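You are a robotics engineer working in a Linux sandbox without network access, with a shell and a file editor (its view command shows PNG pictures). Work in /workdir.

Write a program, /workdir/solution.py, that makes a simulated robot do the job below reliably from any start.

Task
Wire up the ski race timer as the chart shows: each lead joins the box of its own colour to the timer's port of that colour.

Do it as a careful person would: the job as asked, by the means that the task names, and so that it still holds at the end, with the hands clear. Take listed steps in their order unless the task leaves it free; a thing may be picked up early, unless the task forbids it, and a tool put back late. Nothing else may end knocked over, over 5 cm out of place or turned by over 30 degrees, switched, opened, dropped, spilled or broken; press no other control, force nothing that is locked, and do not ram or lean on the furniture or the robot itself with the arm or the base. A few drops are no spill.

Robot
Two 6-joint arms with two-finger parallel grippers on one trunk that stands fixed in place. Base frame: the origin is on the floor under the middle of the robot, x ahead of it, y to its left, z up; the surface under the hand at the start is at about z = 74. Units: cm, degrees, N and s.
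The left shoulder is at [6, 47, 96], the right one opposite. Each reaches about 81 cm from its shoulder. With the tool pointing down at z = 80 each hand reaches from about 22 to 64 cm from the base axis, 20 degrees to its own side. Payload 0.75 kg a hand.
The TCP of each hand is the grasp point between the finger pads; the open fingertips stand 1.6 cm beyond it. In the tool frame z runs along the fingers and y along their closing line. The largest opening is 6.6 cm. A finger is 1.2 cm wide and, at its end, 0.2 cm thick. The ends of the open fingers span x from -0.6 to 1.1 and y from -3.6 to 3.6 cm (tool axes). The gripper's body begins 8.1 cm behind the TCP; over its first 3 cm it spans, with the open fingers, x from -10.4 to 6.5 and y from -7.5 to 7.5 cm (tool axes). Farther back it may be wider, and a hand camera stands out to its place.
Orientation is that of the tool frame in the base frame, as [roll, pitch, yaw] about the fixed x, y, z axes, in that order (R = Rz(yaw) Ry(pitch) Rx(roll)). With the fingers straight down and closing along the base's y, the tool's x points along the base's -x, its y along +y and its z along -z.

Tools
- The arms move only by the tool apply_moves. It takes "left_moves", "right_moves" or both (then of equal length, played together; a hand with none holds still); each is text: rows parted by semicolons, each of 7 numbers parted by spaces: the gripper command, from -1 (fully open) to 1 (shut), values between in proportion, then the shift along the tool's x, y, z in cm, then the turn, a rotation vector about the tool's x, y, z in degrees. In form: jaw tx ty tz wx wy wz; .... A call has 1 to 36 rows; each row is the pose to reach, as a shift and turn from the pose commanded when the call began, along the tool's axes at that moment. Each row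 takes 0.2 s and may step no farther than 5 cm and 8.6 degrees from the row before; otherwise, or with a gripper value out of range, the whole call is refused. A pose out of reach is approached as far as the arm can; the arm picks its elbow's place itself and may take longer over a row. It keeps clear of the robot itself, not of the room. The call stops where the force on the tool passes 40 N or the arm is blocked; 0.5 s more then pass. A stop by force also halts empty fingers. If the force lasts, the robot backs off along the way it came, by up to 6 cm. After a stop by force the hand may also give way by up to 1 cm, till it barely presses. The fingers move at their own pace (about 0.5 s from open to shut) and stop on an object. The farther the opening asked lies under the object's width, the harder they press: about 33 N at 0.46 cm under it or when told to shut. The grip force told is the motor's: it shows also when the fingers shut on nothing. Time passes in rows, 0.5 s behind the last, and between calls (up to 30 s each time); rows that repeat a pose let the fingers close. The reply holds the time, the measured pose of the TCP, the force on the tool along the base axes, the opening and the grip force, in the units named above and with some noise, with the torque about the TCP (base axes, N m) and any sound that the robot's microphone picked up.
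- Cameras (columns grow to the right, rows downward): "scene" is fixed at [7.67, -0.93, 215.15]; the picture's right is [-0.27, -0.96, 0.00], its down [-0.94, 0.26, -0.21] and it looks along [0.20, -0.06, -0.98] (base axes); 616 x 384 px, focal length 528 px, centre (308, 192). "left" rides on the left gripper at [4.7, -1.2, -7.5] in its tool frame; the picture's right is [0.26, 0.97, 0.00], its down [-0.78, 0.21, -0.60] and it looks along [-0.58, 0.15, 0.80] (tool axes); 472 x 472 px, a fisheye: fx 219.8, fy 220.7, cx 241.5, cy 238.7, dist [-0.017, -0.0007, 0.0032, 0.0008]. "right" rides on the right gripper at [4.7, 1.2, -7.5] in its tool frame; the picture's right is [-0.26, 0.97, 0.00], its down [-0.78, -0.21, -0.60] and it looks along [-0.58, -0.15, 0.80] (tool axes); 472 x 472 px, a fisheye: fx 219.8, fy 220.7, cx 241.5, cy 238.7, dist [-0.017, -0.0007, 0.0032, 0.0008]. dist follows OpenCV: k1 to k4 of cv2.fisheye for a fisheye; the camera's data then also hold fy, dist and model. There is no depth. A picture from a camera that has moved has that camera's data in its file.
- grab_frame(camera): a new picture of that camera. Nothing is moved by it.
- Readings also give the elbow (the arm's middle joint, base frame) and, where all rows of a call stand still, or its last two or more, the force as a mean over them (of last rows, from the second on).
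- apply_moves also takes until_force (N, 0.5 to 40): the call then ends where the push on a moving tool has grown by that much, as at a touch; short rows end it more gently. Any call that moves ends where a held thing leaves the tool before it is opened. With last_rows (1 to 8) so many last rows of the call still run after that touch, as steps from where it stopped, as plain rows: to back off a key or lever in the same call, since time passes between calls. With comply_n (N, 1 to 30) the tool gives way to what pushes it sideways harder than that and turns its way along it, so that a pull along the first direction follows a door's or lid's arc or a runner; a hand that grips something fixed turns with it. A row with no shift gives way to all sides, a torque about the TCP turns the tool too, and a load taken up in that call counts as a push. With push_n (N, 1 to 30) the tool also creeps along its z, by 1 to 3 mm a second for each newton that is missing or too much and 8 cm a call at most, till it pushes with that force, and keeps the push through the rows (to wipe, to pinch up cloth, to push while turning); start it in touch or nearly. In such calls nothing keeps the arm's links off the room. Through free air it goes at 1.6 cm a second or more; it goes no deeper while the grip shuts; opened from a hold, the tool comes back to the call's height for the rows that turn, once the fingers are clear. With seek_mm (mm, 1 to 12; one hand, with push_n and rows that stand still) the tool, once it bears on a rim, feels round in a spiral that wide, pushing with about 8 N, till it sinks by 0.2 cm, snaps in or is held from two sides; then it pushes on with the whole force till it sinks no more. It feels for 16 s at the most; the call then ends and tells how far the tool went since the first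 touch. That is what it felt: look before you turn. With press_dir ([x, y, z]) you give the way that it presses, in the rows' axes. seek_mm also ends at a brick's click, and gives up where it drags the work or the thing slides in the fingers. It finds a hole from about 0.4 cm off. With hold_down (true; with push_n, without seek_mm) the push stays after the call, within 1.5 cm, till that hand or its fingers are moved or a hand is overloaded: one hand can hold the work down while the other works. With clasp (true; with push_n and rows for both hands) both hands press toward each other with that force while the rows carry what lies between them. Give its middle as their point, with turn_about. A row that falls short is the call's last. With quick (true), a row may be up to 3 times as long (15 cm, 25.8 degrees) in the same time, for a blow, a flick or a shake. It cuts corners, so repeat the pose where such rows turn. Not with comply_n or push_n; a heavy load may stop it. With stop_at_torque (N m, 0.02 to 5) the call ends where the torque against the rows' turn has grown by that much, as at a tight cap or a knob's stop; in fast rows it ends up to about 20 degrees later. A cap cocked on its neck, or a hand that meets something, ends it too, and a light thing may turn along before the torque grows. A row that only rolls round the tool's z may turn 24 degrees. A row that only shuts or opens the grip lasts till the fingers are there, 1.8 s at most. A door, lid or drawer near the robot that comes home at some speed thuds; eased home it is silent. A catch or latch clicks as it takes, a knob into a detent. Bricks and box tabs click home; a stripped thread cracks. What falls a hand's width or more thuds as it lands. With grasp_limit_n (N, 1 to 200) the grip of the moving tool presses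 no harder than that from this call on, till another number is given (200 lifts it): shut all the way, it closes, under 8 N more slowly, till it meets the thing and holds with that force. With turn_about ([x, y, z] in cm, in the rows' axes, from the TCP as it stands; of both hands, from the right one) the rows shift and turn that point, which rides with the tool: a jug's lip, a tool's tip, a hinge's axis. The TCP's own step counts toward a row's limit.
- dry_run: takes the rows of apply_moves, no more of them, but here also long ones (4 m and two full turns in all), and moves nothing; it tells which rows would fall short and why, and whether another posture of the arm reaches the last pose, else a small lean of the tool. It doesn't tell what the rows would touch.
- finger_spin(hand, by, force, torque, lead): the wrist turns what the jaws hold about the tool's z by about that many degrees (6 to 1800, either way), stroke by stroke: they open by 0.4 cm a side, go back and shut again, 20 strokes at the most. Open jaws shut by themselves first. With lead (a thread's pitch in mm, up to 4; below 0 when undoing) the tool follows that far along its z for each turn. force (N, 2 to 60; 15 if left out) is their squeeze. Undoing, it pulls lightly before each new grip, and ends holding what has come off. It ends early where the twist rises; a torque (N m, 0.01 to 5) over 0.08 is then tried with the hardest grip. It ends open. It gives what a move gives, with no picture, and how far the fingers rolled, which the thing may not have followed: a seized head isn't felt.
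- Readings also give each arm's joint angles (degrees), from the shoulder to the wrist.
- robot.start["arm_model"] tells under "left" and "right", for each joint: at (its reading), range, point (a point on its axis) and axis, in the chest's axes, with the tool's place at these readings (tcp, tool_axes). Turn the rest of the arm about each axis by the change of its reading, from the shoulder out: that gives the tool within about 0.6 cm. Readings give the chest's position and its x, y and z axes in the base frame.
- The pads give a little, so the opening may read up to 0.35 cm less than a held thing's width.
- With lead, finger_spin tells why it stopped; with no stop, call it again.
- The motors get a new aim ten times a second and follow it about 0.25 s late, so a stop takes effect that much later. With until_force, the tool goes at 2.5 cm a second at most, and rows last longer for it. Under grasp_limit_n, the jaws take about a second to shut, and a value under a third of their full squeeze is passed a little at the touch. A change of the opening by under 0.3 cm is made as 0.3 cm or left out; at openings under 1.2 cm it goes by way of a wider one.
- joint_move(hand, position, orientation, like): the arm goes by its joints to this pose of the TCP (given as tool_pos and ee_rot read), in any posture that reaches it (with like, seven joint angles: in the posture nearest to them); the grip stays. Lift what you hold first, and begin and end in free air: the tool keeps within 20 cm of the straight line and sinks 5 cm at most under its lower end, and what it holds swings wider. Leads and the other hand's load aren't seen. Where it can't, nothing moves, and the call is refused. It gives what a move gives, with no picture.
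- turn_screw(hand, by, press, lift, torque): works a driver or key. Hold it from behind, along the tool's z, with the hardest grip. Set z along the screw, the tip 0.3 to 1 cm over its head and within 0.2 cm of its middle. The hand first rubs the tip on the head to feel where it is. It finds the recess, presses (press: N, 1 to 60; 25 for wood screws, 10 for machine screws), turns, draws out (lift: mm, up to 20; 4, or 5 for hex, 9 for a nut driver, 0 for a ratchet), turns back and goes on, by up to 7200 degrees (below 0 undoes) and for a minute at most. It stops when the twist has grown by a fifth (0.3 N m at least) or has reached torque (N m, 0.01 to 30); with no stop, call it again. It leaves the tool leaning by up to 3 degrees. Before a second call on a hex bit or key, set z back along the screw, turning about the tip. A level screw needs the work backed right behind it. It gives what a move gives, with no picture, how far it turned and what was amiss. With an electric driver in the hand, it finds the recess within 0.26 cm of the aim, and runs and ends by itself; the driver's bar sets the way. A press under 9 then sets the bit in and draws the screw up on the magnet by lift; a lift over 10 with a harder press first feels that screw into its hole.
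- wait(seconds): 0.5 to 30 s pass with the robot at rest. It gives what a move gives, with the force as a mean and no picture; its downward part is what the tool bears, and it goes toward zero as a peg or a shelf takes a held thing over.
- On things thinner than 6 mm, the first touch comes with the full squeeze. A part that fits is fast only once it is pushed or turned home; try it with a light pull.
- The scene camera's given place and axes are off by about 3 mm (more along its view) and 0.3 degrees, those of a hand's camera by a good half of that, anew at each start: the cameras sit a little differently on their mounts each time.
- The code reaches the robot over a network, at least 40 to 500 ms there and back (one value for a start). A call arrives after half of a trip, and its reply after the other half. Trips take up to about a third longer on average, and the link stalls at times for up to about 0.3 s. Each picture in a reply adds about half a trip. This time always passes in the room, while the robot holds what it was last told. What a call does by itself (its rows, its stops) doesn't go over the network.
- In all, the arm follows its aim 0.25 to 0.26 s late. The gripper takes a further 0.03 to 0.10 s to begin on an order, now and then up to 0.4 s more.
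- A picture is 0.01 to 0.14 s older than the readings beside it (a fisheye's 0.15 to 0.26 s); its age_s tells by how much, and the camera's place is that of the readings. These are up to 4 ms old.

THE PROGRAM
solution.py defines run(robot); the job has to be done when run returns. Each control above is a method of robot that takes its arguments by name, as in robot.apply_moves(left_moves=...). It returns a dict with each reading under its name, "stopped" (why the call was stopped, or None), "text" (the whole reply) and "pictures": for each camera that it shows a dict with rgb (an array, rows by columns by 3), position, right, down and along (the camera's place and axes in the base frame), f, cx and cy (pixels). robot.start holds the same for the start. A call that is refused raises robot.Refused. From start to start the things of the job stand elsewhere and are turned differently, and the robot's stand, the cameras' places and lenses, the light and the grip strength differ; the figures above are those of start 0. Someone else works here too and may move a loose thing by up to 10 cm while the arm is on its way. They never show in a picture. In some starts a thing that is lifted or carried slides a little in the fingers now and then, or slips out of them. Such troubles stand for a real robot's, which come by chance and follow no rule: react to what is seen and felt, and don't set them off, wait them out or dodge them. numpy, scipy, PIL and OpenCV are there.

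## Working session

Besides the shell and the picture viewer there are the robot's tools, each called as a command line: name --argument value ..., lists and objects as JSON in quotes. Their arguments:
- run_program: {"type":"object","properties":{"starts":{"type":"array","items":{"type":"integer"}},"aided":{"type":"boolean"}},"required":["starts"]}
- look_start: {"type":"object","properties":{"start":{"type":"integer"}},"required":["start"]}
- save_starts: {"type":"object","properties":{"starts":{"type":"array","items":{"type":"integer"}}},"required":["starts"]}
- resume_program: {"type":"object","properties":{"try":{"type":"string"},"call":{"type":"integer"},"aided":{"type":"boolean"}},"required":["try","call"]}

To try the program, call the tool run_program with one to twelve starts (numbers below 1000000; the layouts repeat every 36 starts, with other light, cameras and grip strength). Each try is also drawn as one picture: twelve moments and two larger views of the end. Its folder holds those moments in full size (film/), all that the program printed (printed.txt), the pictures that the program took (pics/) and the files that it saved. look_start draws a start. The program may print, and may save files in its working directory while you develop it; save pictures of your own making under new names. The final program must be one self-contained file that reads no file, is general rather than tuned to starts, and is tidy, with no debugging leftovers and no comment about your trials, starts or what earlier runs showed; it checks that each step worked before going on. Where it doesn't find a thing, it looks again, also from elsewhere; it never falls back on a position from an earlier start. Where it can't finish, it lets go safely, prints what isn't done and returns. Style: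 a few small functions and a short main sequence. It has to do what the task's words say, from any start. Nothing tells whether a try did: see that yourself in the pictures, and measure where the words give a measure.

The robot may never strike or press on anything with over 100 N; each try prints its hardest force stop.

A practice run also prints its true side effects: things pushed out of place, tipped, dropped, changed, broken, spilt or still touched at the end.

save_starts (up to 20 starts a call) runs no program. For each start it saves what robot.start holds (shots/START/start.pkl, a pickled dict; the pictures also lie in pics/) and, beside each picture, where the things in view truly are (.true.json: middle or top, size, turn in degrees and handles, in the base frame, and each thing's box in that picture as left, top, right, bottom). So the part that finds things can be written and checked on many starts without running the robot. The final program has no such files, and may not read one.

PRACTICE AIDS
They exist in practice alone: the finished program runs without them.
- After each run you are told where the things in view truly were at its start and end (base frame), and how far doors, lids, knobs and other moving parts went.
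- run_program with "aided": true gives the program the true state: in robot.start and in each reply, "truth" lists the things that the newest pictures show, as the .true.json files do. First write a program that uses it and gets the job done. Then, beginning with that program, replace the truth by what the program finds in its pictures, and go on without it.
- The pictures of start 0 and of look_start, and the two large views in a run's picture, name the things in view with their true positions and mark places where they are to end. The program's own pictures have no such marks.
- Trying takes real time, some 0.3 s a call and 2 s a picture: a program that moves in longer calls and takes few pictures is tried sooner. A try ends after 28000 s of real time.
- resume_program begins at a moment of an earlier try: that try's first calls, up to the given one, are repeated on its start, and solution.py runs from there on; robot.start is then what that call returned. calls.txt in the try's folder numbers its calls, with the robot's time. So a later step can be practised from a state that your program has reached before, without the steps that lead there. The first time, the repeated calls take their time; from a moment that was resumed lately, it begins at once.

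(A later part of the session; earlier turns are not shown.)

```bash
cd /workdir; ls; wc -l src/*; cat build.sh; cat src/10_base.py src/20_view.py src/30_arm.py
```

```text
build.sh
caltest.py
exp1.py
exp10.py
exp2.py
exp3.py
exp4.py
exp5.py
exp6.py
exp7.py
exp8.py
exp9.py
face.py
fitkin.py
geo.py
kin.py
layout.py
m2.py
m3.py
maps.py
mont.py
off.py
old
ortho.py
pics
rep.sh
runs
sceneortho.py
sfm.py
shots
show.py
solution.py
src
start0
t1.py
t2.py
t3.py
t4.py
t5.py
t6.py
tri.py
u1.py
u2.py
u3.py
u4.py
v
w1.py
w10.py
w2.py
w3.py
w4.py
w5.py
w6.py
w7.py
w8.py
w9.py
z1.py
z2.py
z3.py
z4.py
z5.py
   79 src/10_base.py
   72 src/20_view.py
  140 src/30_arm.py
   67 src/40_cal.py
   85 src/50_find.py
  138 src/60_plan.py
  203 src/70_act.py
   69 src/80_main.py
   41 src/99_dev.py
  894 total
#!/bin/bash
# build.sh [replay-run call] : development build;  build.sh final : the final program
cd /workdir
if [ "$1" = final ]; then cat src/[1-8]*.py | grep -v '^ *dbg(' > solution.py; python3 -c "import solution"; exit; fi
{ cat src/[1-8]*.py $EXTRA; if [ -n "$1" ]; then echo "_REPLAY=('$(ls -d /workdir/runs/$1*)',$2)"; else echo "_REPLAY=None"; fi; cat src/99_dev.py; } > solution.py
python3 -c "import solution"
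"""Wire up the ski race timer: each lead joins the box of its colour to the timer's port of that colour.

Lengths are in cm, angles in degrees, poses are 4 x 4 matrices in the base frame. A plug's pose has its
origin in the middle of the coloured body and its x axis along the pin; a socket's x axis points into it.
"""
import contextlib
import functools
import itertools

import cv2
import numpy as np
from numpy.linalg import inv, norm, solve
from scipy.ndimage import map_coordinates
from scipy.optimize import minimize
from scipy.spatial.transform import Rotation

COLOURS = ("green", "red", "yellow", "blue")
HUES = np.array([(-0.7, 1, -0.3), (1, -0.6, -0.4), (0.6, 0.4, -1), (-0.7, -0.3, 1)]) * [[1.6], [0.85], [0.75], [0.8]]
TABLE, EDGE = 74.0, 21.3                         # the table's height, until it is measured, and its near edge
SOCKET_HEIGHT, DISC = 4.5, 1.45                  # a socket over the table, the radius of the disc round it
RADIUS, HALF, BOOT, PIN = 0.725, 1.5, 1.045, 3.0  # a plug: its body's radius and half length, boot and pin
OPEN, AJAR = 6.6, 2.5                            # openings of the fingers
LEAN = 30                                        # of the fingers, out of the vertical toward a held plug's pin
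JOINTS = [0, 1, 3, 4, 5, 6]                      # the joints that move, among the seven that are read
STIFFNESS = np.array([2.4, 4.5, 4.5, 1.4, 3, 1])  # of these joints, N m for a degree


class Trouble(Exception):
    """A step did not work."""


# ---------------------------------------------------------------- geometry

def twist(shift, turn=(0, 0, 0)):
    matrix = np.eye(4)
    matrix[:3, :3] = cv2.Rodrigues(np.radians(np.asarray(turn, float)))[0]
    matrix[:3, 3] = shift
    return matrix


def pose(position=(0, 0, 0), yaw=0.0, pitch=0.0, roll=0.0):
    """A pose whose x axis is turned left by yaw and up by pitch, and rolled about itself."""
    return twist(position, (0, 0, yaw)) @ twist(0, (0, -pitch, 0)) @ twist(0, (roll, 0, 0))


def tool_pose(position=(0, 0, 0), yaw=0.0, lean=0.0, roll=0.0):
    """The tool with its camera facing yaw and its fingers leaning that way out of the vertical."""
    return pose(position, yaw, roll=roll) @ pose(pitch=lean) @ np.diag([-1.0, 1, -1, 1])


def turn_of(matrix):
    return Rotation.from_matrix(matrix[:3, :3]).as_rotvec(degrees=True)


def yaw_of(matrix):
    return np.degrees(np.arctan2(matrix[1, 0], matrix[0, 0]))


def apply(matrix, points):
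    return np.asarray(points) @ matrix[:3, :3].T + matrix[:3, 3]


def grid(*ranges):
    return np.squeeze(np.stack(np.meshgrid(*ranges, indexing="ij"), -1))


def between(start, end):
    """Poses from start to end, without the start, no farther apart than a row may step."""
    shift, turn = end[:3, 3] - start[:3, 3], turn_of(inv(start) @ end)
    count = int(max(norm(shift) / 4.5, norm(turn) / 8)) + 1
    return [twist(shift * k / count) @ start @ twist(0, turn * k / count) for k in range(1, count + 1)]


def climb(score, steps):
    """The values near zero that give the highest score, searched with these first steps."""
    simplex = np.r_[np.zeros((1, len(steps))), np.eye(len(steps))]
    options = {"initial_simplex": simplex, "xatol": 0.02, "fatol": 1.0}
    return minimize(lambda x: -score(x * steps), simplex[0], method="Nelder-Mead", options=options).x * steps


# ---------------------------------------------------------------- pictures

class View:
    """A hand camera's picture, with the posture it was taken in."""

    def __init__(self, arm, picture):
        self.arm, self.rgb, self.angles = arm, picture["rgb"], arm.angles()
        self.read = twist(picture["position"], turn_of(np.c_[picture["right"], picture["down"], picture["along"]]))
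        self.centre = np.array([picture["cx"], picture["cy"]])
        self.focal = np.array([picture["f"], picture["fy"]])
        self.lens = [*picture["dist"][::-1], 1]
        self.pose = self.corrected(arm.error)

    def corrected(self, error):
        """The camera's pose, given the errors of the joints' readings and of the camera's mount."""
        change = self.arm.forward(self.angles + error[:6])[0] @ inv(self.arm.forward(self.angles)[0])
        return change @ self.read @ twist(error[6:9], error[9:])

    def pixels(self, points):
        local = apply(inv(self.pose), points)
        radius = np.hypot(local[..., 0], local[..., 1]) + 1e-9
        angle = np.arctan2(radius, local[..., 2])
        return self.centre + self.focal * local[..., :2] * (angle * np.polyval(self.lens, angle ** 2) / radius)[..., None]

    def rays(self, pixels):
        """Directions in the camera's own axes."""
        flat = (pixels - self.centre) / self.focal
        angle = radius = norm(flat, axis=-1) + 1e-9
        for _ in range(6):
            angle = radius / np.polyval(self.lens, angle ** 2)
        return np.concatenate([flat * (np.sin(angle) / radius)[..., None], np.cos(angle)[..., None]], -1)

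    def sample(self, image, points):
        """What an image of this view holds at a grid of points in the room."""
        return cv2.remap(image, self.pixels(points).astype(np.float32), None, cv2.INTER_LINEAR)

    def soft(self):
        return cv2.GaussianBlur(self.rgb.astype(np.float32), (0, 0), 0.7)

    def tints(self):
        """How strongly each pixel shows each of the colours, and, in a last layer, how dark it is."""
        light = cv2.medianBlur(self.rgb, 71)[..., 1:2] / self.arm.white[1]
        r, g, b = np.moveaxis(self.soft / self.arm.white / light.clip(0.7, 1.1), 2, 0)
        return np.dstack([5.5 * (g - np.maximum(r, b)), 2 * (r - np.maximum(g, b)) - 0.1, 2.3 * (np.minimum(r, g) - 1.15 * b),
                          2.2 * (b - np.maximum(r, g)), 1.5 - 2.2 * np.max([r, g, b], axis=0)]).clip(0, 1).astype(np.float32)

    def across(self, image, curves, reach):
        """By how much an image changes from the right to the left of curves in the room."""
        pixels = self.pixels(curves)
        along = np.gradient(pixels, axis=-2)
        normal = reach * along[..., ::-1] * (1, -1) / norm(along, axis=-1, keepdims=True)
        where = np.moveaxis(np.array([pixels + normal, pixels - normal])[..., ::-1], -1, 0)
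        left, right = np.stack([map_coordinates(layer, where, order=1) for layer in np.moveaxis(image, 2, 0)], -1)
        return left - right

    def sharpness(self, curves, reach):
        """How well curves in the room lie on edges of the picture."""
        return np.sqrt(norm(self.across(self.soft, curves, reach), axis=-1) + 3).mean()


def mosaic(views, points, normal):
    """The tints of a plane, given as a grid of points, put together from the views that see it best."""
    total, weights = 0, 1e-12
    for view in views:
        ray = view.pose[:3, 3] - points
        weight = view.sample(view.arm.unhidden, points) * np.maximum(ray @ normal, 0) / norm(ray, axis=-1) ** 4
        total, weights = total + view.sample(view.tints, points) * weight[..., None], weights + weight
    return (total / weights[..., None]).astype(np.float32)


# ---------------------------------------------------------------- the arms

class Arm:
    """One arm. It is given true poses and works out the commands that take it there."""

    def __init__(self, robot, hand):
        model, chest = robot.start["arm_model"][hand], np.array(robot.start["chest position"])
        self.robot, self.hand, self.reply = robot, hand, robot.start
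        self.side = 1 if hand == "left" else -1
        self.zero, self.limits = np.array(model["at"])[JOINTS], np.array(model["range"])[JOINTS]
        self.points, self.axes = np.array(model["point"])[JOINTS] + chest, np.array(model["axis"])[JOINTS]
        self.axes /= norm(self.axes, axis=1, keepdims=True)
        self.rest = twist(model["tcp"] + chest, turn_of(np.array(model["tool_axes"]).T))
        self.error = np.zeros(12)                # of the six joints' readings, then of the camera's mount
        self.trail = np.zeros((2, 6))            # how far each joint trails its aim, turning back and forward
        self.command = self.unhidden = self.white = None
        self.opening, self.astray = OPEN, True   # astray: the commanded pose is known only roughly

    def forward(self, angles):
        """The tool's pose at these joint angles, and its Jacobian."""
        matrix, axes, points = np.eye(4), [], []
        for axis, point, angle in zip(self.axes, self.points, angles - self.zero):
            axes.append(matrix[:3, :3] @ axis)
            points.append(apply(matrix, point))
            matrix = matrix @ twist(point, axis * angle) @ twist(-point)
        matrix = matrix @ self.rest
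        return matrix, np.r_[np.cross(axes, matrix[:3, 3] - points).T, np.transpose(axes)]

    def inverse(self, target, angles):
        """The joint angles for a pose, searched from the given ones; None if it is out of reach."""
        for _ in range(30):
            matrix, jacobian = self.forward(angles)
            miss = np.r_[target[:3, 3] - matrix[:3, 3], np.radians(turn_of(target @ inv(matrix)))]
            step = np.degrees(solve(jacobian, miss))
            angles = angles + step / max(1, abs(step).max() / 40)
            if abs(step).max() < 0.02:
                return angles
        return None

    def posture(self, target):
        """The joint readings for a true pose, with elbow and wrist well bent; None if there are none."""
        wrist = apply(target @ inv(self.rest), self.points[4]) - self.points[1]
        if norm(wrist) > 58.5:
            return None
        heading = -np.degrees(np.arctan2(wrist[1], wrist[0]))
        angles = self.inverse(target, np.array([heading, 15, 100, 0, 55, heading + yaw_of(-target)]))
        if angles is None:
            return None
        if angles[4] < 0:
            angles += (0, 0, 0, 180, -2 * angles[4], 180)
        angles = (angles + 180) % 360 - 180 - self.error[:6]
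        free = (angles > self.limits[:, 0] + 6).all() and (angles < self.limits[:, 1] - 6).all()
        return angles if free and angles[4] > 14 and abs(angles[3]) < 140 else None

    def reach(self, target):
        angles = self.posture(target)
        if angles is None:
            raise Trouble(f"the {self.hand} arm cannot reach a pose")
        return angles

    def reading(self):
        turn = Rotation.from_euler("xyz", self.reply[self.hand + "_ee_rot"], degrees=True)
        return twist(self.reply[self.hand + "_tool_pos"], turn.as_rotvec(degrees=True))

    def angles(self):
        coarse = np.array(self.reply[self.hand + "_joint angles"])[JOINTS]
        fine = self.inverse(self.reading(), coarse)
        return coarse if fine is None or abs(fine - coarse).max() > 2 else fine

    def pose(self):
        return self.forward(self.angles() + self.error[:6])[0]

    def width(self):
        return self.reply[self.hand + "_width"]

    def look(self):
        return View(self, self.robot.grab_frame(camera=self.hand)["pictures"][self.hand])

    def play(self, aims):
        """Send joint aims as rows, and tell whether they all ran."""
        commands = [self.command]
        for aim in aims:
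            commands += between(commands[-1], self.forward(aim)[0])
        for first in range(1, len(commands), 36):
            steps = [inv(self.command) @ command for command in commands[first:first + 36]]
            rows = [(1 - 2 * self.opening / OPEN, *step[:3, 3], *turn_of(step)) for step in steps]
            text = ";".join(" ".join(f"{value:.4f}" for value in row) for row in rows)
            self.reply = self.robot.apply_moves(**{self.hand + "_moves": text})
            self.command = self.command @ steps[-1]
            if self.reply["stopped"] or "out of reach" in self.reply["text"]:
                self.command, self.astray = self.forward(self.angles() + self.trail.mean(0))[0], True
                return False
        return True

    def jump(self, target):
        """Go to a pose in free air, whatever was commanded before."""
        angles = self.posture(target)
        self.command, self.astray = self.forward(angles)[0], False
        turn = Rotation.from_matrix(self.command[:3, :3]).as_euler("xyz", degrees=True)
        self.reply = self.robot.joint_move(hand=self.hand, position=self.command[:3, 3].tolist(),
                                           orientation=turn.tolist(), like=np.insert(angles, 2, 0).tolist())

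    def way(self, start, end, step):
        """Joint angles from one posture to another that take the TCP along a straight line."""
        first, last = self.forward(start)[0][:3, 3], self.forward(end)[0][:3, 3]
        count = int(max(norm(last - first) / step, abs(end - start).max() / (2.2 * step))) + 1
        for part in np.arange(1, count + 1) / count:
            angles = start + part * (end - start)
            for _ in range(4):
                matrix, jacobian = self.forward(angles)
                angles[:3] += np.degrees(solve(jacobian[:3, :3], first + part * (last - first) - matrix[:3, 3]))
            yield angles

    def lag(self):
        angles = self.angles()
        aim = self.inverse(self.command, angles)
        return np.zeros(6) if aim is None else aim - angles

    def move(self, *targets, step=3.0, learn=True):
        """Go through poses, aiming each joint ahead by as much as it has been seen to trail."""
        path, aims, lag = [self.angles()], [], self.lag()
        for target in targets:
            for angles in self.way(path[-1], self.reach(target), step):
                turn = angles - path[-1]
                lag = np.where(abs(turn) > 0.1, np.where(turn > 0, self.trail[1], self.trail[0]), lag)
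                path.append(angles)
                aims.append(angles + lag)
        if not self.play(aims + aims[-1:]):
            raise Trouble(f"the {self.hand} arm did not get to its goal")
        if learn and not self.astray:
            moved = (self.angles() - path[max(len(path) - 3, 0)]) * np.sign(turn)
            for joint in np.nonzero((moved > 0.15) & (abs(turn) > 0.1))[0]:
                side = int(turn[joint] > 0)
                self.trail[side, joint] += 0.7 * (self.lag()[joint].clip(-3.5, 1.5) - self.trail[side, joint])

    def grip(self, opening):
        self.opening = opening
        self.play([self.angles() + self.lag()] * 3)
```

```bash
cd /workdir; cat src/40_cal.py src/50_find.py
```

```text
# ---------------------------------------------------------------- calibration

SURVEY = (  # x, y, z, yaw, lean and roll of the left hand; the right one mirrors them
    (36, 20, 99, 0, 0, 0), (36, 18, 94, -80, 25, 0), (37, 14, 92, -45, 35, 12), (38, 8, 92, -10, 30, -12),
    (34, 4, 88, 0, 30, 0), (33, 14, 88, 15, 25, 15), (35, 24, 88, -20, 22, -10), (33, 33, 90, 10, 10, 0),
    (36, 38, 94, -35, 25, 10), (34, 30, 100, -15, 15, 0))
PARK = (31, 38, 101, 0, 0, 0)


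def station(arm, x, y, z, yaw, lean, roll):
    return tool_pose((x, arm.side * y, z), arm.side * yaw, lean, arm.side * roll)


def survey(arm):
    """Take pictures from many postures; learn from them what the gripper hides and what white looks like."""
    views = []
    for place in SURVEY:
        arm.move(station(arm, *place))
        views.append(arm.look())
    arm.move(station(arm, *PARK))
    brightness = np.percentile([view.soft.max(2) for view in views], 80, axis=0)
    arm.unhidden = cv2.erode((brightness > 0.5 * np.percentile(brightness, 85)).astype(np.uint8), np.ones((9, 9)))
    table = grid(np.arange(24, 42, 0.5), np.arange(-35, 35, 0.5), TABLE)
    seen = [view.sample(view.rgb, table)[view.sample(arm.unhidden, table) > 0] for view in views]
    arm.white = np.median(np.concatenate(seen), axis=0)
    return views


def matches(views):
    """Rays to the same details of the room in pairs of views: indices i, j and rays a, b."""
    sift, found, pairs = cv2.SIFT_create(1200, contrastThreshold=0.012), [], []
    for view in views:
        points, codes = sift.detectAndCompute(cv2.cvtColor(view.rgb, cv2.COLOR_RGB2GRAY), view.arm.unhidden)
        found.append((view.rays(np.array([p.pt for p in points]) - 0.25), np.sqrt(codes / codes.sum(1, keepdims=True))))
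    for i, j in itertools.combinations(range(len(views)), 2):
        likeness = found[i][1] @ found[j][1].T
        best, (second, first) = likeness.argmax(1), np.partition(likeness, -2, 1)[:, -2:].T
        sure = np.nonzero((likeness.argmax(0)[best] == np.arange(len(best))) & (1 - first < 0.55 * (1 - second)))[0]
        if len(sure) >= 15:
            pairs += [(i, j, found[i][0][k], found[j][0][best[k]]) for k in sure[:150]]
    return [np.array(column) for column in zip(*pairs)]


def calibrate(arms, views):
    """Find the errors of joint readings and camera mounts that make matching rays meet."""
    i, j, a, b = matches(views)

    def misses(errors):
        cameras = np.array([view.corrected(errors.reshape(2, 12)[arms.index(view.arm)]) for view in views])
        ray_a, ray_b = np.einsum("nij,nj->ni", cameras[i, :3, :3], a), np.einsum("nij,nj->ni", cameras[j, :3, :3], b)
        base = cameras[i, :3, 3] - cameras[j, :3, 3]
        normal_a, normal_b = np.cross(base, ray_a), np.cross(base, ray_b)
        return views[0].focal[0] * (normal_a * ray_b).sum(1) / np.sqrt((normal_a ** 2 + normal_b ** 2).sum(1) + 1e-6)

    errors, spread = np.zeros(24), np.tile([1.2, 0.6, 0.6, 2, 2, 2] + [0.2] * 6, 2)
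    for tolerance in (15, 15, 10, 6, 4, 2, 1, 1, 0.6, 0.6, 0.6, 0.6):
        miss = misses(errors)
        weight = 1 / np.hypot(1, miss / tolerance) / max(tolerance, 1)
        slope = np.array([(misses(errors + 1e-4 * unit) - miss) / 1e-4 * weight for unit in np.eye(24)])
        errors -= solve(slope @ slope.T + np.diag(spread ** -2.0), slope @ (miss * weight) + errors / spread ** 2)
    for arm, error in zip(arms, errors.reshape(2, 12)):
        arm.error = error
    for view in views:
        view.pose = view.corrected(view.arm.error)
    return np.mean(abs(miss) < 1)


# ---------------------------------------------------------------- finding sockets and plugs

def rim(socket):
    """The edge of the disc round a socket."""
    angle = np.linspace(0, 2 * np.pi, 36, endpoint=False)
    return apply(socket, DISC * np.c_[0 * angle, np.cos(angle), np.sin(angle)])


def fit_socket(views, socket, depth=True):
    """Shift a socket's pose till its disc lies on the edges in the pictures."""
    for reach in (2, 1):
        def score(shift):
            return sum(view.sharpness(rim(socket @ twist(shift * (depth, 1, 1))), reach) for view in views)
        socket = socket @ twist(climb(score, np.full(3, 0.06 * reach)) * (depth, 1, 1))
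    return socket


def find_sockets(views):
    """For each colour the poses of the timer's port (a coloured disc) and of the box's socket (a dark one)."""
    xs, ys, zs = np.arange(38, 62, 0.5), np.arange(-56, 56, 0.25), TABLE + np.arange(1, 8.5, 0.25)
    radius = norm(grid(*[np.arange(-2.25, 2.3, 0.25)] * 2), axis=-1)
    disc, ring = (radius > 0.4) & (radius < 1.3), (radius > 1.6) & (radius < 2.2)
    kernel = disc / disc.sum() - ring / ring.sum()
    scores = np.array([cv2.filter2D(mosaic(views, grid(x, ys, zs), (-1, 0, 0)), -1, kernel)[:, 8:-8] for x in xs])
    sockets = {}
    for (layer, colour), (kind, sign) in itertools.product(enumerate(COLOURS), (("port", 1), ("box", -1))):
        i, j, k = np.unravel_index(np.argmax(sign * scores[..., layer]), scores.shape[:3])
        socket = pose((xs[i], ys[j], zs[k + 8]))
        clear = [view for view in views if view.sample(view.arm.unhidden, rim(socket)[None]).all()]
        facing = sorted(clear, key=lambda view: -np.ptp(view.pixels(rim(socket)), axis=0).prod())
        sockets[colour, kind] = fit_socket(facing[:8], socket)
    x, y, _ = np.transpose([socket[:3, 3] for socket in sockets.values()])
    return {key: pose(socket[:3, 3], -np.degrees(np.polyfit(y, x, 1)[0])) for key, socket in sockets.items()}


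def patch(layer, yaw, back, front, right, left):
    """For each 0.2 cm cell of a map, the mean over a rectangle given in the axes of a plug lying there."""
    along, aside, _ = np.moveaxis(apply(pose(yaw=-yaw), grid(*[np.arange(-25, 26) * 0.2] * 2, 0)), 2, 0)
    inside = (along > back) & (along < front) & (aside > right) & (aside < left)
    return cv2.filter2D(layer, -1, inside / inside.sum(), borderType=cv2.BORDER_CONSTANT)


def find_plugs(tints, points, colour):
    """The likeliest plugs of a colour in a map of the table, as scores from 0 to 1 and poses."""
    tint, dark, scores = tints[..., COLOURS.index(colour)], tints[..., -1], []
    for yaw in range(0, 360, 10):
        body = np.minimum(patch(tint, yaw, -1.3, 1.3, 0.1, 0.65), patch(tint, yaw, -1.3, 1.3, -0.65, -0.1))
        flank = np.minimum(patch(tint, yaw, -1.3, 1.3, 0.95, 1.5), patch(tint, yaw, -1.3, 1.3, -1.5, -0.95))
        boot, cord = patch(dark - tint / 2, yaw, -2.4, -1.65, -0.35, 0.35), patch(tint, yaw, -4.2, -2.8, -0.4, 0.4)
        pin = patch(dark / 2 + tint, yaw, 1.8, 4, -0.4, 0.4)
        scores.append((body - flank).clip(0) * (0.8 + 0.5 * (boot + cord - pin)))
    best, yaws, plugs = np.max(scores, axis=0), 10 * np.argmax(scores, axis=0), []
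    for _ in range(4):
        cell = np.unravel_index(best.argmax(), best.shape)
        plugs.append((best[cell], pose(points[cell], yaws[cell])))
        local = apply(inv(plugs[-1][1]), points)
        best[np.hypot(local[..., 0] / 3.2, local[..., 1] / 1.4) < 1] = 0
    return plugs


def outline(view, plug):
    """The edges of a plug's coloured parts as a view from behind sees them, each with the colour on its left."""
    eye, part = apply(inv(plug), view.pose[:3, 3]), np.linspace(-1, 1, 9)
    up, side = np.arctan2(eye[2], eye[1]), np.arccos(RADIUS / max(norm(eye[1:]), RADIUS))
    end, edge = HALF - 0.04, RADIUS - 0.02
    curves = [(1.3 * part, RADIUS, side), (-1.3 * part, RADIUS, -side), (end, edge, -1.2 * part),
              (-end, edge, 2.0 - 0.3 * part), (-end, edge, -2.0 - 0.3 * part),
              (-HALF, 0.43, 1.5 * part), (-HALF - BOOT, 0.26, -0.9 * part)]
    return apply(plug, [np.stack(np.broadcast_arrays(x, r * np.cos(up + a), r * np.sin(up + a)), -1) for x, r, a in curves])


def fit_plug(view, plug, colour, freedom):
    """Move a plug's pose till its outline fits a picture; freedom is the spread of x, y, z, yaw and pitch."""
    image = (view.soft / view.arm.white @ HUES[COLOURS.index(colour)])[..., None]

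    def score(change, reach):
        edges = view.across(image, outline(view, plug @ pose(change[:3], *change[3:])), reach)
        return np.sqrt(np.maximum(edges + 0.01, 0)).mean() - 0.002 * norm(change / freedom) ** 2

    tries = np.random.default_rng(0).normal(size=(500, 5)) * freedom * np.linspace(0, 1, 500)[:, None]
    change = max(tries, key=lambda change: score(change, 5))
    for reach in (4, 2, 1):
        change = change + climb(lambda step: score(change + step, reach), reach * np.array([0.04, 0.03, 0.03, 0.6, 0.8]))
    return plug @ pose(change[:3], *change[3:]), score(change, 2)
```

```bash
cd /workdir; cat src/60_plan.py src/80_main.py src/99_dev.py
```

```text
# ---------------------------------------------------------------- planning

EDGES = (  # of one side of the gripper with its fingers ajar, in the tool's axes; the first is the fingertip's
    ((-0.5, 1.45, 1.5), (0.95, 1.45, 1.5)), ((-0.5, 1.45, 1.5), (-2.8, 3.7, -4.5)), ((0.95, 1.45, 1.5), (2.8, 3.7, -4.5)),
    ((-3, 7.5, -8), (2.5, 7.5, -8)), ((-3, 0, -8), (-3, 7.5, -8)), ((2.5, 0, -8), (2.5, 7.5, -8)),
    ((-10.4, 2.4, -10), (-3, 2.4, -12)), ((6.5, 2.4, -8.2), (5, 2.4, -7.3)), ((3.5, 3, -10), (3.5, 3, -22)))
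GRIPPER = np.concatenate([np.linspace(*edge, 8) * (1, side, 1) for edge in EDGES for side in (1, -1)])
STYLES = sorted(itertools.product((LEAN, 10, -10), (0, 12, -12, 24, -24), (0, 180)), key=lambda s: abs(s[1]) + s[2] / 10)
BEST_STYLE = (LEAN, 0, 0)                        # lean, roll and yaw of the tool on a plug that is to be plugged in


class Bench:
    """The table with its row of boxes, and what is known of the plugs."""

    def __init__(self, sockets):
        self.sockets, self.row = sockets, sockets[COLOURS[0], "port"]
        self.height = np.mean([socket[2, 3] for socket in sockets.values()]) - SOCKET_HEIGHT
        self.front = min(socket[0, 3] for socket in sockets.values())
        self.filled = {}                         # for each socket with a plug in it, whether that is fast
        self.misses = []                         # colours and places of plugs that could not be taken
        self.table = None                        # the newest map of the whole table

    def map(self, views, xs, ys):
        """The tints at the height of lying plugs, and the points that they belong to."""
        points = grid(np.arange(*xs, 0.2), np.arange(*ys, 0.2), self.height + RADIUS)
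        on_table = (apply(inv(self.row), points)[..., :1] < -0.5) & (points[..., :1] > EDGE)
        return mosaic(views, points, (0, 0, 1)) * on_table, points

    def missed(self, colour, plug):
        return sum(name == colour and norm(place - plug[:3, 3]) < 2 for name, place in self.misses)

    def loose(self, colour, least):
        """The plugs of a colour that lie on the table, those next to the boxes or the table's edge first."""
        found = [(score - 0.15 * self.missed(colour, plug), plug) for score, plug in find_plugs(*self.table, colour)]
        found = [(score, plug) for score, plug in found if score > least and not self.is_plugged(colour, plug)]
        found = sorted(found, key=lambda item: -item[0])[:2 - sum(name == colour for name, _ in self.filled)]
        return sorted((plug for score, plug in found if score > found[0][0] - 0.3),
                      key=lambda plug: min(self.front - plug[0, 3], plug[0, 3] - EDGE + 3))

    def is_plugged(self, colour, plug):
        """Whether this is how a plug that sits in a socket shows in the map."""
        places = [inv(self.sockets[key]) @ plug for key in self.filled if key[0] == colour]
        return any(place[0, 3] > -3 and abs(place[1, 3]) < 4 and abs(place[0, 0]) > 0.9 for place in places)

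    def clearance(self, tool):
        """How far the gripper stays from the boxes, from plugs that are in and from the robot's stand."""
        points = apply(tool, GRIPPER)
        height, before = points[:, 2] - self.height, -apply(inv(self.row), points)[:, 0]
        tall = np.any([abs(points[:, 1] - self.sockets[c, "box"][1, 3]) < 8.5 for c in ("green", "yellow", "blue")], axis=0)
        gaps = [np.maximum(before - 2 * tall * (height > 7), height - 11 - 5.5 * tall), np.maximum(points[:, 0] - 18, height - 10)]
        for key in self.filled:
            local = apply(inv(self.sockets[key]), points)
            gaps.append(np.maximum(-local[:, 0] - 4, norm(local[:, 1:], axis=1) - RADIUS))
        return np.min(gaps)

    def can_grasp(self, arm, plug, style=BEST_STYLE):
        tool = grasp(plug, style)
        return self.clearance(tool) > 0.7 and all(arm.posture(raised(tool, by)) is not None for by in (13, 0, 6))


def raised(tool, by):
    return twist((0, 0, by)) @ tool


def grasp(plug, style):
    """The tool's pose round a lying plug, its fingertips on the table."""
    lean, roll, yaw = style
    tool = tool_pose(plug[:3, 3], yaw_of(plug) + yaw, lean, roll)
    too_low = plug[2, 3] - RADIUS - apply(tool, GRIPPER[:16])[:, 2].min()
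    return tool @ twist((0, 0, too_low / tool[2, 2]))


HELD = inv(grasp(pose(), BEST_STYLE))            # where a plug is meant to lie in the hand


def offered(socket, held, depth, left=0.0, up=0.0, pitch=0.0):
    """The tool's pose that holds the pin's tip this deep in a socket."""
    return socket @ pose((depth - HALF - PIN, left, up), pitch=pitch) @ inv(held)


STAND_OFF = (-6.5, 0, 2, -12)                    # depth, left, up and pitch from where plug and socket are measured


def rolled(arm, socket):
    """The socket's pose, rolled about its axis so that this arm can work it; None if it cannot."""
    for roll in (0, 8, -8, 16, -16, 24, -24):
        turned = socket @ pose(roll=roll * arm.side)
        postures = [arm.posture(offered(turned, HELD, *place)) for place in ((PIN + 0.5,), (0,), (-3, 0, 1), STAND_OFF)]
        if all(angles is not None for angles in postures) and np.ptp(postures, axis=0).max() < 75:
            return turned
    return None


def able(arms, socket):
    """The arms that can work a socket, the one that does it with less roll first."""
    return sorted((arm for arm in arms if rolled(arm, socket) is not None), key=lambda arm: abs(rolled(arm, socket)[2, 1]))


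def free_spots(bench, plug):
    """Poses in which a plug could be laid down, the freest and nearest first."""
    (tints, points), spots = bench.table, []
    clutter = tints[..., :-1].max(2) * (norm(points - plug[:3, 3], axis=-1) > 2)
    for yaw in range(-90, 91, 30):
        cover = patch(clutter, yaw, -2, 2, -2.5, 2.5) + patch(clutter, yaw, -4.5, 4.9, -1.5, 1.5)
        for point, covered in zip(points[::10, ::10].reshape(-1, 3), cover[::10, ::10].ravel()):
            if EDGE + 7 < point[0] < bench.front - 9.5 and abs(point[1]) < 40:
                turn = abs(yaw_of(pose(yaw=-yaw) @ plug))
                spots.append((covered + 0.004 * norm(point - plug[:3, 3]) + 0.0008 * turn, pose(point, yaw)))
    return [spot for _, spot in sorted(spots, key=lambda item: item[0])]


def plan_relay(bench, arms, takers, colour, plugs):
    """An arm, a plug, a style of grasp, and a spot from which a taker can grasp that plug even if it turns."""
    for plug in plugs:
        grasps = [(arm, style) for style in STYLES for arm in sorted(arms, key=lambda arm: arm not in takers)
                  if bench.can_grasp(arm, plug, style)]
        skip = bench.missed(colour, plug) // 2 % max(len(grasps), 1)
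        for (arm, style), spot in itertools.product(grasps[skip:] + grasps[:skip], free_spots(bench, plug)):
            if bench.can_grasp(arm, spot, style) and any(
                    all(bench.can_grasp(taker, spot @ pose(yaw=turn)) for turn in (25, -25, 0)) for taker in takers):
                return arm, colour, plug, style, spot
    raise Trouble(f"no {colour} plug lies where it can be grasped")


def plan(bench, arms, key):
    """The next step toward filling a socket: arm, colour, plug, style of grasp, and where to lay it, if at all."""
    for colour in COLOURS:
        for plug in bench.loose(colour, 0.6) if colour != key[0] else ():
            x, y, _ = (inv(bench.sockets[key]) @ plug)[:3, 3]
            if x > -8 and abs(y) < 5.5:
                with contextlib.suppress(Trouble):
                    return plan_relay(bench, arms, arms, colour, [plug])
    takers, plugs = able(arms, bench.sockets[key]), bench.loose(key[0], 0.25)
    for plug, arm in itertools.product(plugs, takers):
        if bench.can_grasp(arm, plug) and bench.missed(key[0], plug) < 2:
            return arm, key[0], plug, BEST_STYLE, None
    return plan_relay(bench, arms, takers, key[0], plugs)


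# ---------------------------------------------------------------- the job

def transfer(arm, bench, key, colour, plug, style, spot):
    """Pick up a plug, and plug it in or lay it on a spot; if that fails, put it back."""
    tool = None
    try:
        tool = grasp(look_closely(arm, bench, colour, plug, style), style)
        pick(arm, tool)
        if spot is None:
            plug_in(arm, bench, key)
        else:
            lay_down(arm, bench, grasp(spot, style))
    except Trouble:
        bench.misses.append((colour, plug[:3, 3]))
        if holds(arm):
            lay_down(arm, bench, tool)
        raise
    finally:
        withdraw(arm, bench)


def connect(arms, bench, key):
    """Get a loose plug of its colour into a socket."""
    failures = 0
    for _ in range(8):
        if key in bench.filled:
            return
        try:
            look_around(arms, bench, failures)
            dbg("##", key, ncall(arms[0].robot), [(round(float(s), 2), *p[:2, 3].round(1).tolist(), round(yaw_of(p))) for s, p in find_plugs(*bench.table, key[0])], [a.hand for a in able(arms, bench.sockets[key])])
            arm, *step = plan(bench, arms, key)
            dbg("  plan", arm.hand, step[0], step[1][:2, 3], step[2], None if step[3] is None else (step[3][:2, 3], round(yaw_of(step[3]))))
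            transfer(arm, bench, key, *step)
        except Trouble as trouble:
            dbg("  TROUBLE", trouble, ncall(arms[0].robot))
            failures += 1


def inspect(arms, bench, key):
    """Look whether a plug is still home, and push it home if it is not."""
    arm = able(arms, bench.sockets[key])[0]
    socket = rolled(arm, bench.sockets[key])
    with contextlib.suppress(Trouble):
        over = offered(socket, HELD, PIN) @ twist((0, 0, -7))
        arm.move(raised(over, 6), over)
        secure(arm, bench, key, socket, bench.filled[key])
    withdraw(arm, bench)


def run(robot):
    arms = [Arm(robot, "left"), Arm(robot, "right")]
    for arm in arms:
        park(arm)
    views = survey(arms[0]) + survey(arms[1])
    quality = calibrate(arms, views)
    bench = Bench(find_sockets(views))
    dbg("cal", quality, arms[0].error, arms[1].error, "height", bench.height, {k: s[:3, 3].round(2).tolist() for k, s in bench.sockets.items()})
    keys = list(itertools.product(COLOURS, ("box", "port")))
    for _ in range(2):
        for key in keys:
            connect(arms, bench, key)
        for key in list(bench.filled):
            inspect(arms, bench, key)
        undone = [" ".join(key) for key in keys if not bench.filled.get(key)]
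        if not undone:
            break
    print("Not plugged in: " + ", ".join(undone) if undone else "All four leads are plugged in at both ends.")

# ======== development wrapper
import pickle as _pk, time as _time, os as _os, traceback as _tb
np.set_printoptions(precision=2, suppress=True, linewidth=200)
_LOGF = None
def dbg(*a):
    if _LOGF: print(*a, file=_LOGF, flush=True)
class _Spy:
    def __init__(s, robot, replay=None):
        s.r = robot; s.Refused = robot.Refused; s.log = []; s.replay = replay
        s.start = replay[0] if replay else robot.start
    def __getattr__(s, name):
        def call(**kw):
            n = len(s.log)
            if s.replay and n < len(s.replay[1]):
                nm, k0, r = s.replay[1][n]
                if nm != name: dbg('REPLAY MISMATCH', n, nm, name)
            else:
                try: r = getattr(s.r, name)(**kw)
                except s.Refused as e:
                    dbg('REFUSED', name, e); s.log.append((name, kw, e)); raise
            s.log.append((name, kw, r))
            if isinstance(r, Exception): raise r
            if r.get('stopped'): dbg('  call', n + 1, name, 'stopped:', r['stopped'])
            return r
        return call
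def ncall(robot): return len(robot.log)
_run = run
def run(robot):
    global _LOGF
    _LOGF = open('dbg.txt', 'w')
    replay = None
    if _REPLAY:
        st, lg = _pk.load(open(_REPLAY[0] + '/log.pkl', 'rb')); replay = (st, lg[:_REPLAY[1]])
    spy = _Spy(robot, replay); t = _time.time()
    try: _run(spy)
    except Exception:
        dbg(_tb.format_exc()); raise
    finally:
        dbg('real time', round(_time.time() - t), 'calls', len(spy.log))
        _pk.dump((spy.start, [(a, b, str(c) if isinstance(c, Exception) else c) for a, b, c in spy.log]), open('log.pkl', 'wb'))
```

```bash
cd /workdir; cat src/70_act.py; cat rep.sh; ls runs | tail -30
```

```text
# ---------------------------------------------------------------- handling plugs

LOOKOUTS = ((15, 101), (9, 98), (22, 104))       # y and z from which the left hand looks at the table


def park(arm):
    """Take the hand, open, to its place at the side."""
    arm.opening = OPEN
    if arm.astray:
        arm.jump(station(arm, *PARK))
    else:
        arm.move(station(arm, *PARK))


def look_around(arms, bench, attempt):
    """Map the table anew with both hands."""
    views = []
    for arm in arms:
        arm.move(station(arm, bench.front - 9, *LOOKOUTS[attempt % len(LOOKOUTS)], 0, 0, 0))
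        views.append(arm.look())
        park(arm)
    bench.table = bench.map(views, (EDGE - 3, bench.front + 2), (-55, 55))


def holds(arm):
    return arm.opening == 0 and 1.1 < arm.width() < 1.6


def check_held(arm):
    if not holds(arm):
        raise Trouble(f"the {arm.hand} hand holds no plug")


def look_closely(arm, bench, colour, plug, style):
    """Bring the hand over a lying plug, and find the plug's exact pose from there."""
    for _ in range(3):
        arm.move(raised(grasp(plug, style), 13), raised(grasp(plug, style), 6))
        view, (x, y, z), expected = arm.look(), plug[:3, 3], plug
        seen = find_plugs(*bench.map([view], (x - 8, x + 8), (y - 8, y + 8)), colour)
        score, plug = max(seen, key=lambda found: min(found[0], 0.7) - 0.04 * norm(found[1][:3, 3] - (x, y, z)))
        plug, fit = fit_plug(view, plug @ pose(yaw=style[2]), colour, np.array([0.3, 0.2, 0.1, 4, 2]))
        dbg("  close look", ncall(arm.robot), round(score, 2), round(fit, 2), expected[:3, 3], plug[:3, 3], round(yaw_of(expected)), round(yaw_of(plug)), "pitch", np.degrees(plug[2, 0]).round(1))
        plug = pose((*plug[:2, 3], z), yaw_of(plug) + style[2])
        if score < 0.35 or fit < 0.25 or not bench.can_grasp(arm, plug, style):
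            break
        if norm((plug - expected)[:3, 3]) < 2 and abs(yaw_of(inv(expected) @ plug)) < 25:
            return plug
        arm.move(raised(arm.pose(), 6))
    raise Trouble(f"the {colour} plug is not where it was seen")


def pick(arm, tool):
    """Come down round a plug, grasp it and lift it."""
    arm.opening = AJAR
    for height in (3.5, 2.4, 1.7, 1.6, 1.5):
        arm.move(raised(tool, height))
        miss = (inv(raised(tool, height)) @ arm.pose())[:3, 3]
        dbg("   descend", height, miss)
        if height < 2 and abs(miss[1]) < 0.25 and norm(miss) < 0.45:
            break
    arm.move(raised(tool, -0.2), step=1, learn=False)
    dbg("   down", (inv(tool) @ arm.pose())[:3, 3], arm.reply[arm.hand + "_contact_force"])
    arm.grip(0)
    dbg("   width", arm.width(), ncall(arm.robot))
    check_held(arm)
    arm.move(raised(tool, 7), step=2)
    check_held(arm)


def carry(arm, bench, target):
    """Take a held plug to a pose, in a lane that keeps clear of the boxes and of the robot's stand."""
    ends = [arm.pose(), target.copy()]
    if norm((ends[0] - target)[:3, 3]) < 7 and norm(turn_of(inv(target) @ ends[0])) < 25:
        ends = []
    for end in ends:
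        end[0, 3], end[2, 3] = np.clip(end[0, 3], 30, bench.front - 11), bench.height + 9.5
    arm.move(*[end for end in ends if arm.posture(end) is not None], target)
    check_held(arm)


def lay_down(arm, bench, tool):
    carry(arm, bench, raised(tool, 4))
    arm.move(raised(tool, 1.2))
    arm.move(raised(tool, 0.1), step=1, learn=False)
    arm.grip(AJAR)
    arm.move(raised(tool, 13))


def press(arm, socket, force, target=None, sweep=(0, 0, 0)):
    """Push straight into a socket: each soft joint is aimed ahead by just what its share of the force takes."""
    angles = arm.angles() if target is None else arm.reach(target)
    jacobian = arm.forward(angles)[1]
    turn = solve(jacobian, np.r_[socket[:3, 0], 0, 0, 0])
    trail = np.where(turn > 0, arm.trail[1], arm.trail[0]) if force else arm.trail.mean(0)
    aim = angles + trail + force / 100 * socket[:3, 0] @ jacobian[:3] / STIFFNESS
    arm.play([aim + (0, 0, 0, 0, 0, roll) for roll in sweep])


def tip_in(arm, socket, held):
    """Where the pin's tip is: how deep in the socket, how far to its left and above it."""
    return apply(inv(socket) @ arm.pose() @ held, (HALF + PIN, 0, 0))


def measure(arm, bench, socket, colour):
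    """Bring the plug before the socket; find the socket's pose and the plug's pose in the hand in one picture."""
    carry(arm, bench, offered(socket, HELD, *STAND_OFF))
    view = arm.look()
    plug, fit = fit_plug(view, arm.pose() @ HELD, colour, np.array([0.5, 0.15, 0.25, 1.5, 7]))
    held, seen = inv(arm.pose()) @ plug, fit_socket([view], socket, depth=False)
    slid = inv(HELD) @ held
    dbg("  measure", ncall(arm.robot), round(fit, 2), "held", slid[:3, 3], turn_of(slid), "socket", (inv(socket) @ seen)[:3, 3], "q", arm.angles())
    if fit < 0.25 or not -0.65 < slid[0, 3] < 1.1 or abs(slid[2, 3]) > 0.6 or norm(turn_of(slid)) > 13:
        raise Trouble("the plug lies badly in the hand")
    return seen, held


def find_hole(arm, socket, held, spread):
    """Set the tip on the socket a little above its hole, then sweep it from side to side and down till it is in."""
    for depth, up in ((-3.5, 1.2), (-2.2, 0.6), (-1.4, 0.25), (-0.9, 0.1), (-0.5, 0)):
        arm.move(offered(socket, held, depth, 0, spread + up))
        dbg("   near", depth, tip_in(arm, socket, held))
    dbg("   trail", ncall(arm.robot), arm.trail[0], arm.trail[1])
    for depth in (-0.15, 0.2, 0.5):
        arm.move(offered(socket, held, depth, 0, spread), learn=False)
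        dbg("   touch", depth, tip_in(arm, socket, held), arm.reply[arm.hand + "_contact_force"])
        if tip_in(arm, socket, held)[0] < depth - 0.2:
            break
    for up in np.arange(spread, -2.5 * spread, -0.07):
        check_held(arm)
        target = offered(socket, held, tip_in(arm, socket, held)[0], 0, up)
        press(arm, socket, 4, target, 16 * spread * np.array([0, 0.5, 1, 0.5, 0, -0.5, -1, -0.5, 0, 0]))
        dbg("   sweep", ncall(arm.robot), round(up, 2), tip_in(arm, socket, held), arm.reply[arm.hand + "_contact_force"])
        if tip_in(arm, socket, held)[0] > 0.65:
            return True
    arm.move(offered(socket, held, -1.5), offered(socket, held, -3, 0, 1), step=1, learn=False)
    return False


def push_home(arm, socket, held):
    """Push harder and harder, let go and draw back; tell whether the plug has snapped in."""
    force, snapped = 8, False
    for _ in range(16):
        before = tip_in(arm, socket, held)[0]
        press(arm, socket, force)
        depth, snapped = tip_in(arm, socket, held)[0], "snap" in arm.reply["text"]
        dbg("   push", ncall(arm.robot), force, tip_in(arm, socket, held), turn_of(inv(socket) @ arm.pose() @ held), arm.reply[arm.hand + "_contact_force"], arm.width(), arm.reply.get("heard"))
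        if snapped or not holds(arm) or depth > PIN + 0.6:
            break
        if depth < before + 0.35:
            force = min(force + 4, 36)
    press(arm, socket, 0)
    arm.grip(AJAR)
    arm.move(arm.pose() @ twist((0, 0, -6)), step=2)
    arm.grip(OPEN)
    return snapped


def seated(arm, socket, colour):
    """The pose of the plug that sits in a socket below the hand, and its depth."""
    plug, fit = fit_plug(arm.look(), socket @ pose((-HALF - 0.5, 0, 0)), colour, np.array([1, 0.1, 0.1, 1, 1]))
    depth = (inv(socket) @ plug)[0, 3] + HALF + PIN
    dbg("  seated", ncall(arm.robot), round(fit, 2), round(depth, 2), (inv(socket) @ plug)[:3, 3], turn_of(inv(socket) @ plug))
    return (plug, depth) if fit > 0.25 else (None, 0)


def secure(arm, bench, key, socket, snapped):
    """See whether a socket's plug is home; grasp it and push again while it is not."""
    bench.filled.pop(key, None)
    for attempt in range(4):
        plug, depth = seated(arm, socket, key[0])
        if plug is None:
            raise Trouble(f"there is no plug in the {key[0]} {key[1]}")
        bench.filled[key] = depth > PIN - 0.4 and (snapped or attempt > 0)
        if bench.filled[key] or attempt == 3:
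            break
        tool, arm.opening = offered(socket, HELD, depth), AJAR
        for back in (3.5, 2.4, 1.2, 0):
            arm.move(tool @ twist((0, 0, -back)), step=1, learn=back > 2)
        held = inv(arm.pose()) @ plug
        arm.grip(0)
        snapped = push_home(arm, socket, held)


def plug_in(arm, bench, key):
    for spread in (0.15, 0.25, 0.35):
        socket, held = measure(arm, bench, rolled(arm, bench.sockets[key]), key[0])
        if find_hole(arm, socket, held, spread):
            return secure(arm, bench, key, socket, push_home(arm, socket, held))
    raise Trouble("the pin did not find the hole")


def withdraw(arm, bench):
    """Let go of whatever is between the fingers, and go up and away."""
    with contextlib.suppress(Trouble):
        if arm.opening == 0:
            arm.grip(AJAR)
        height = arm.pose()[2, 3] - bench.height
        if height < 12:
            back = arm.pose() @ twist((0, 0, -5 if height > 3 else 0))
            arm.move(back, raised(back, 15 - (back[2, 3] - bench.height)), learn=False)
    park(arm)
#!/bin/bash
grep '^##\|TROUBLE\|plan\|measure\|close look\|seated\|real time\|Trace\|Error\|snap\|^cal\|REFUSED' runs/$1*/dbg.txt | sed 's/np.float64//g; s/array//g; s/  */ /g' | cut -c1-${2:-150}
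002_start1
004_start2
005_start2
005_start5
006_start2
007_start2
008_start2
009_start2
010_start2
011_start2
012_start2
013_start2
014_start2
015_start2
016_start2
017_start2
018_start12
019_start2
020_start0
020_start2
```

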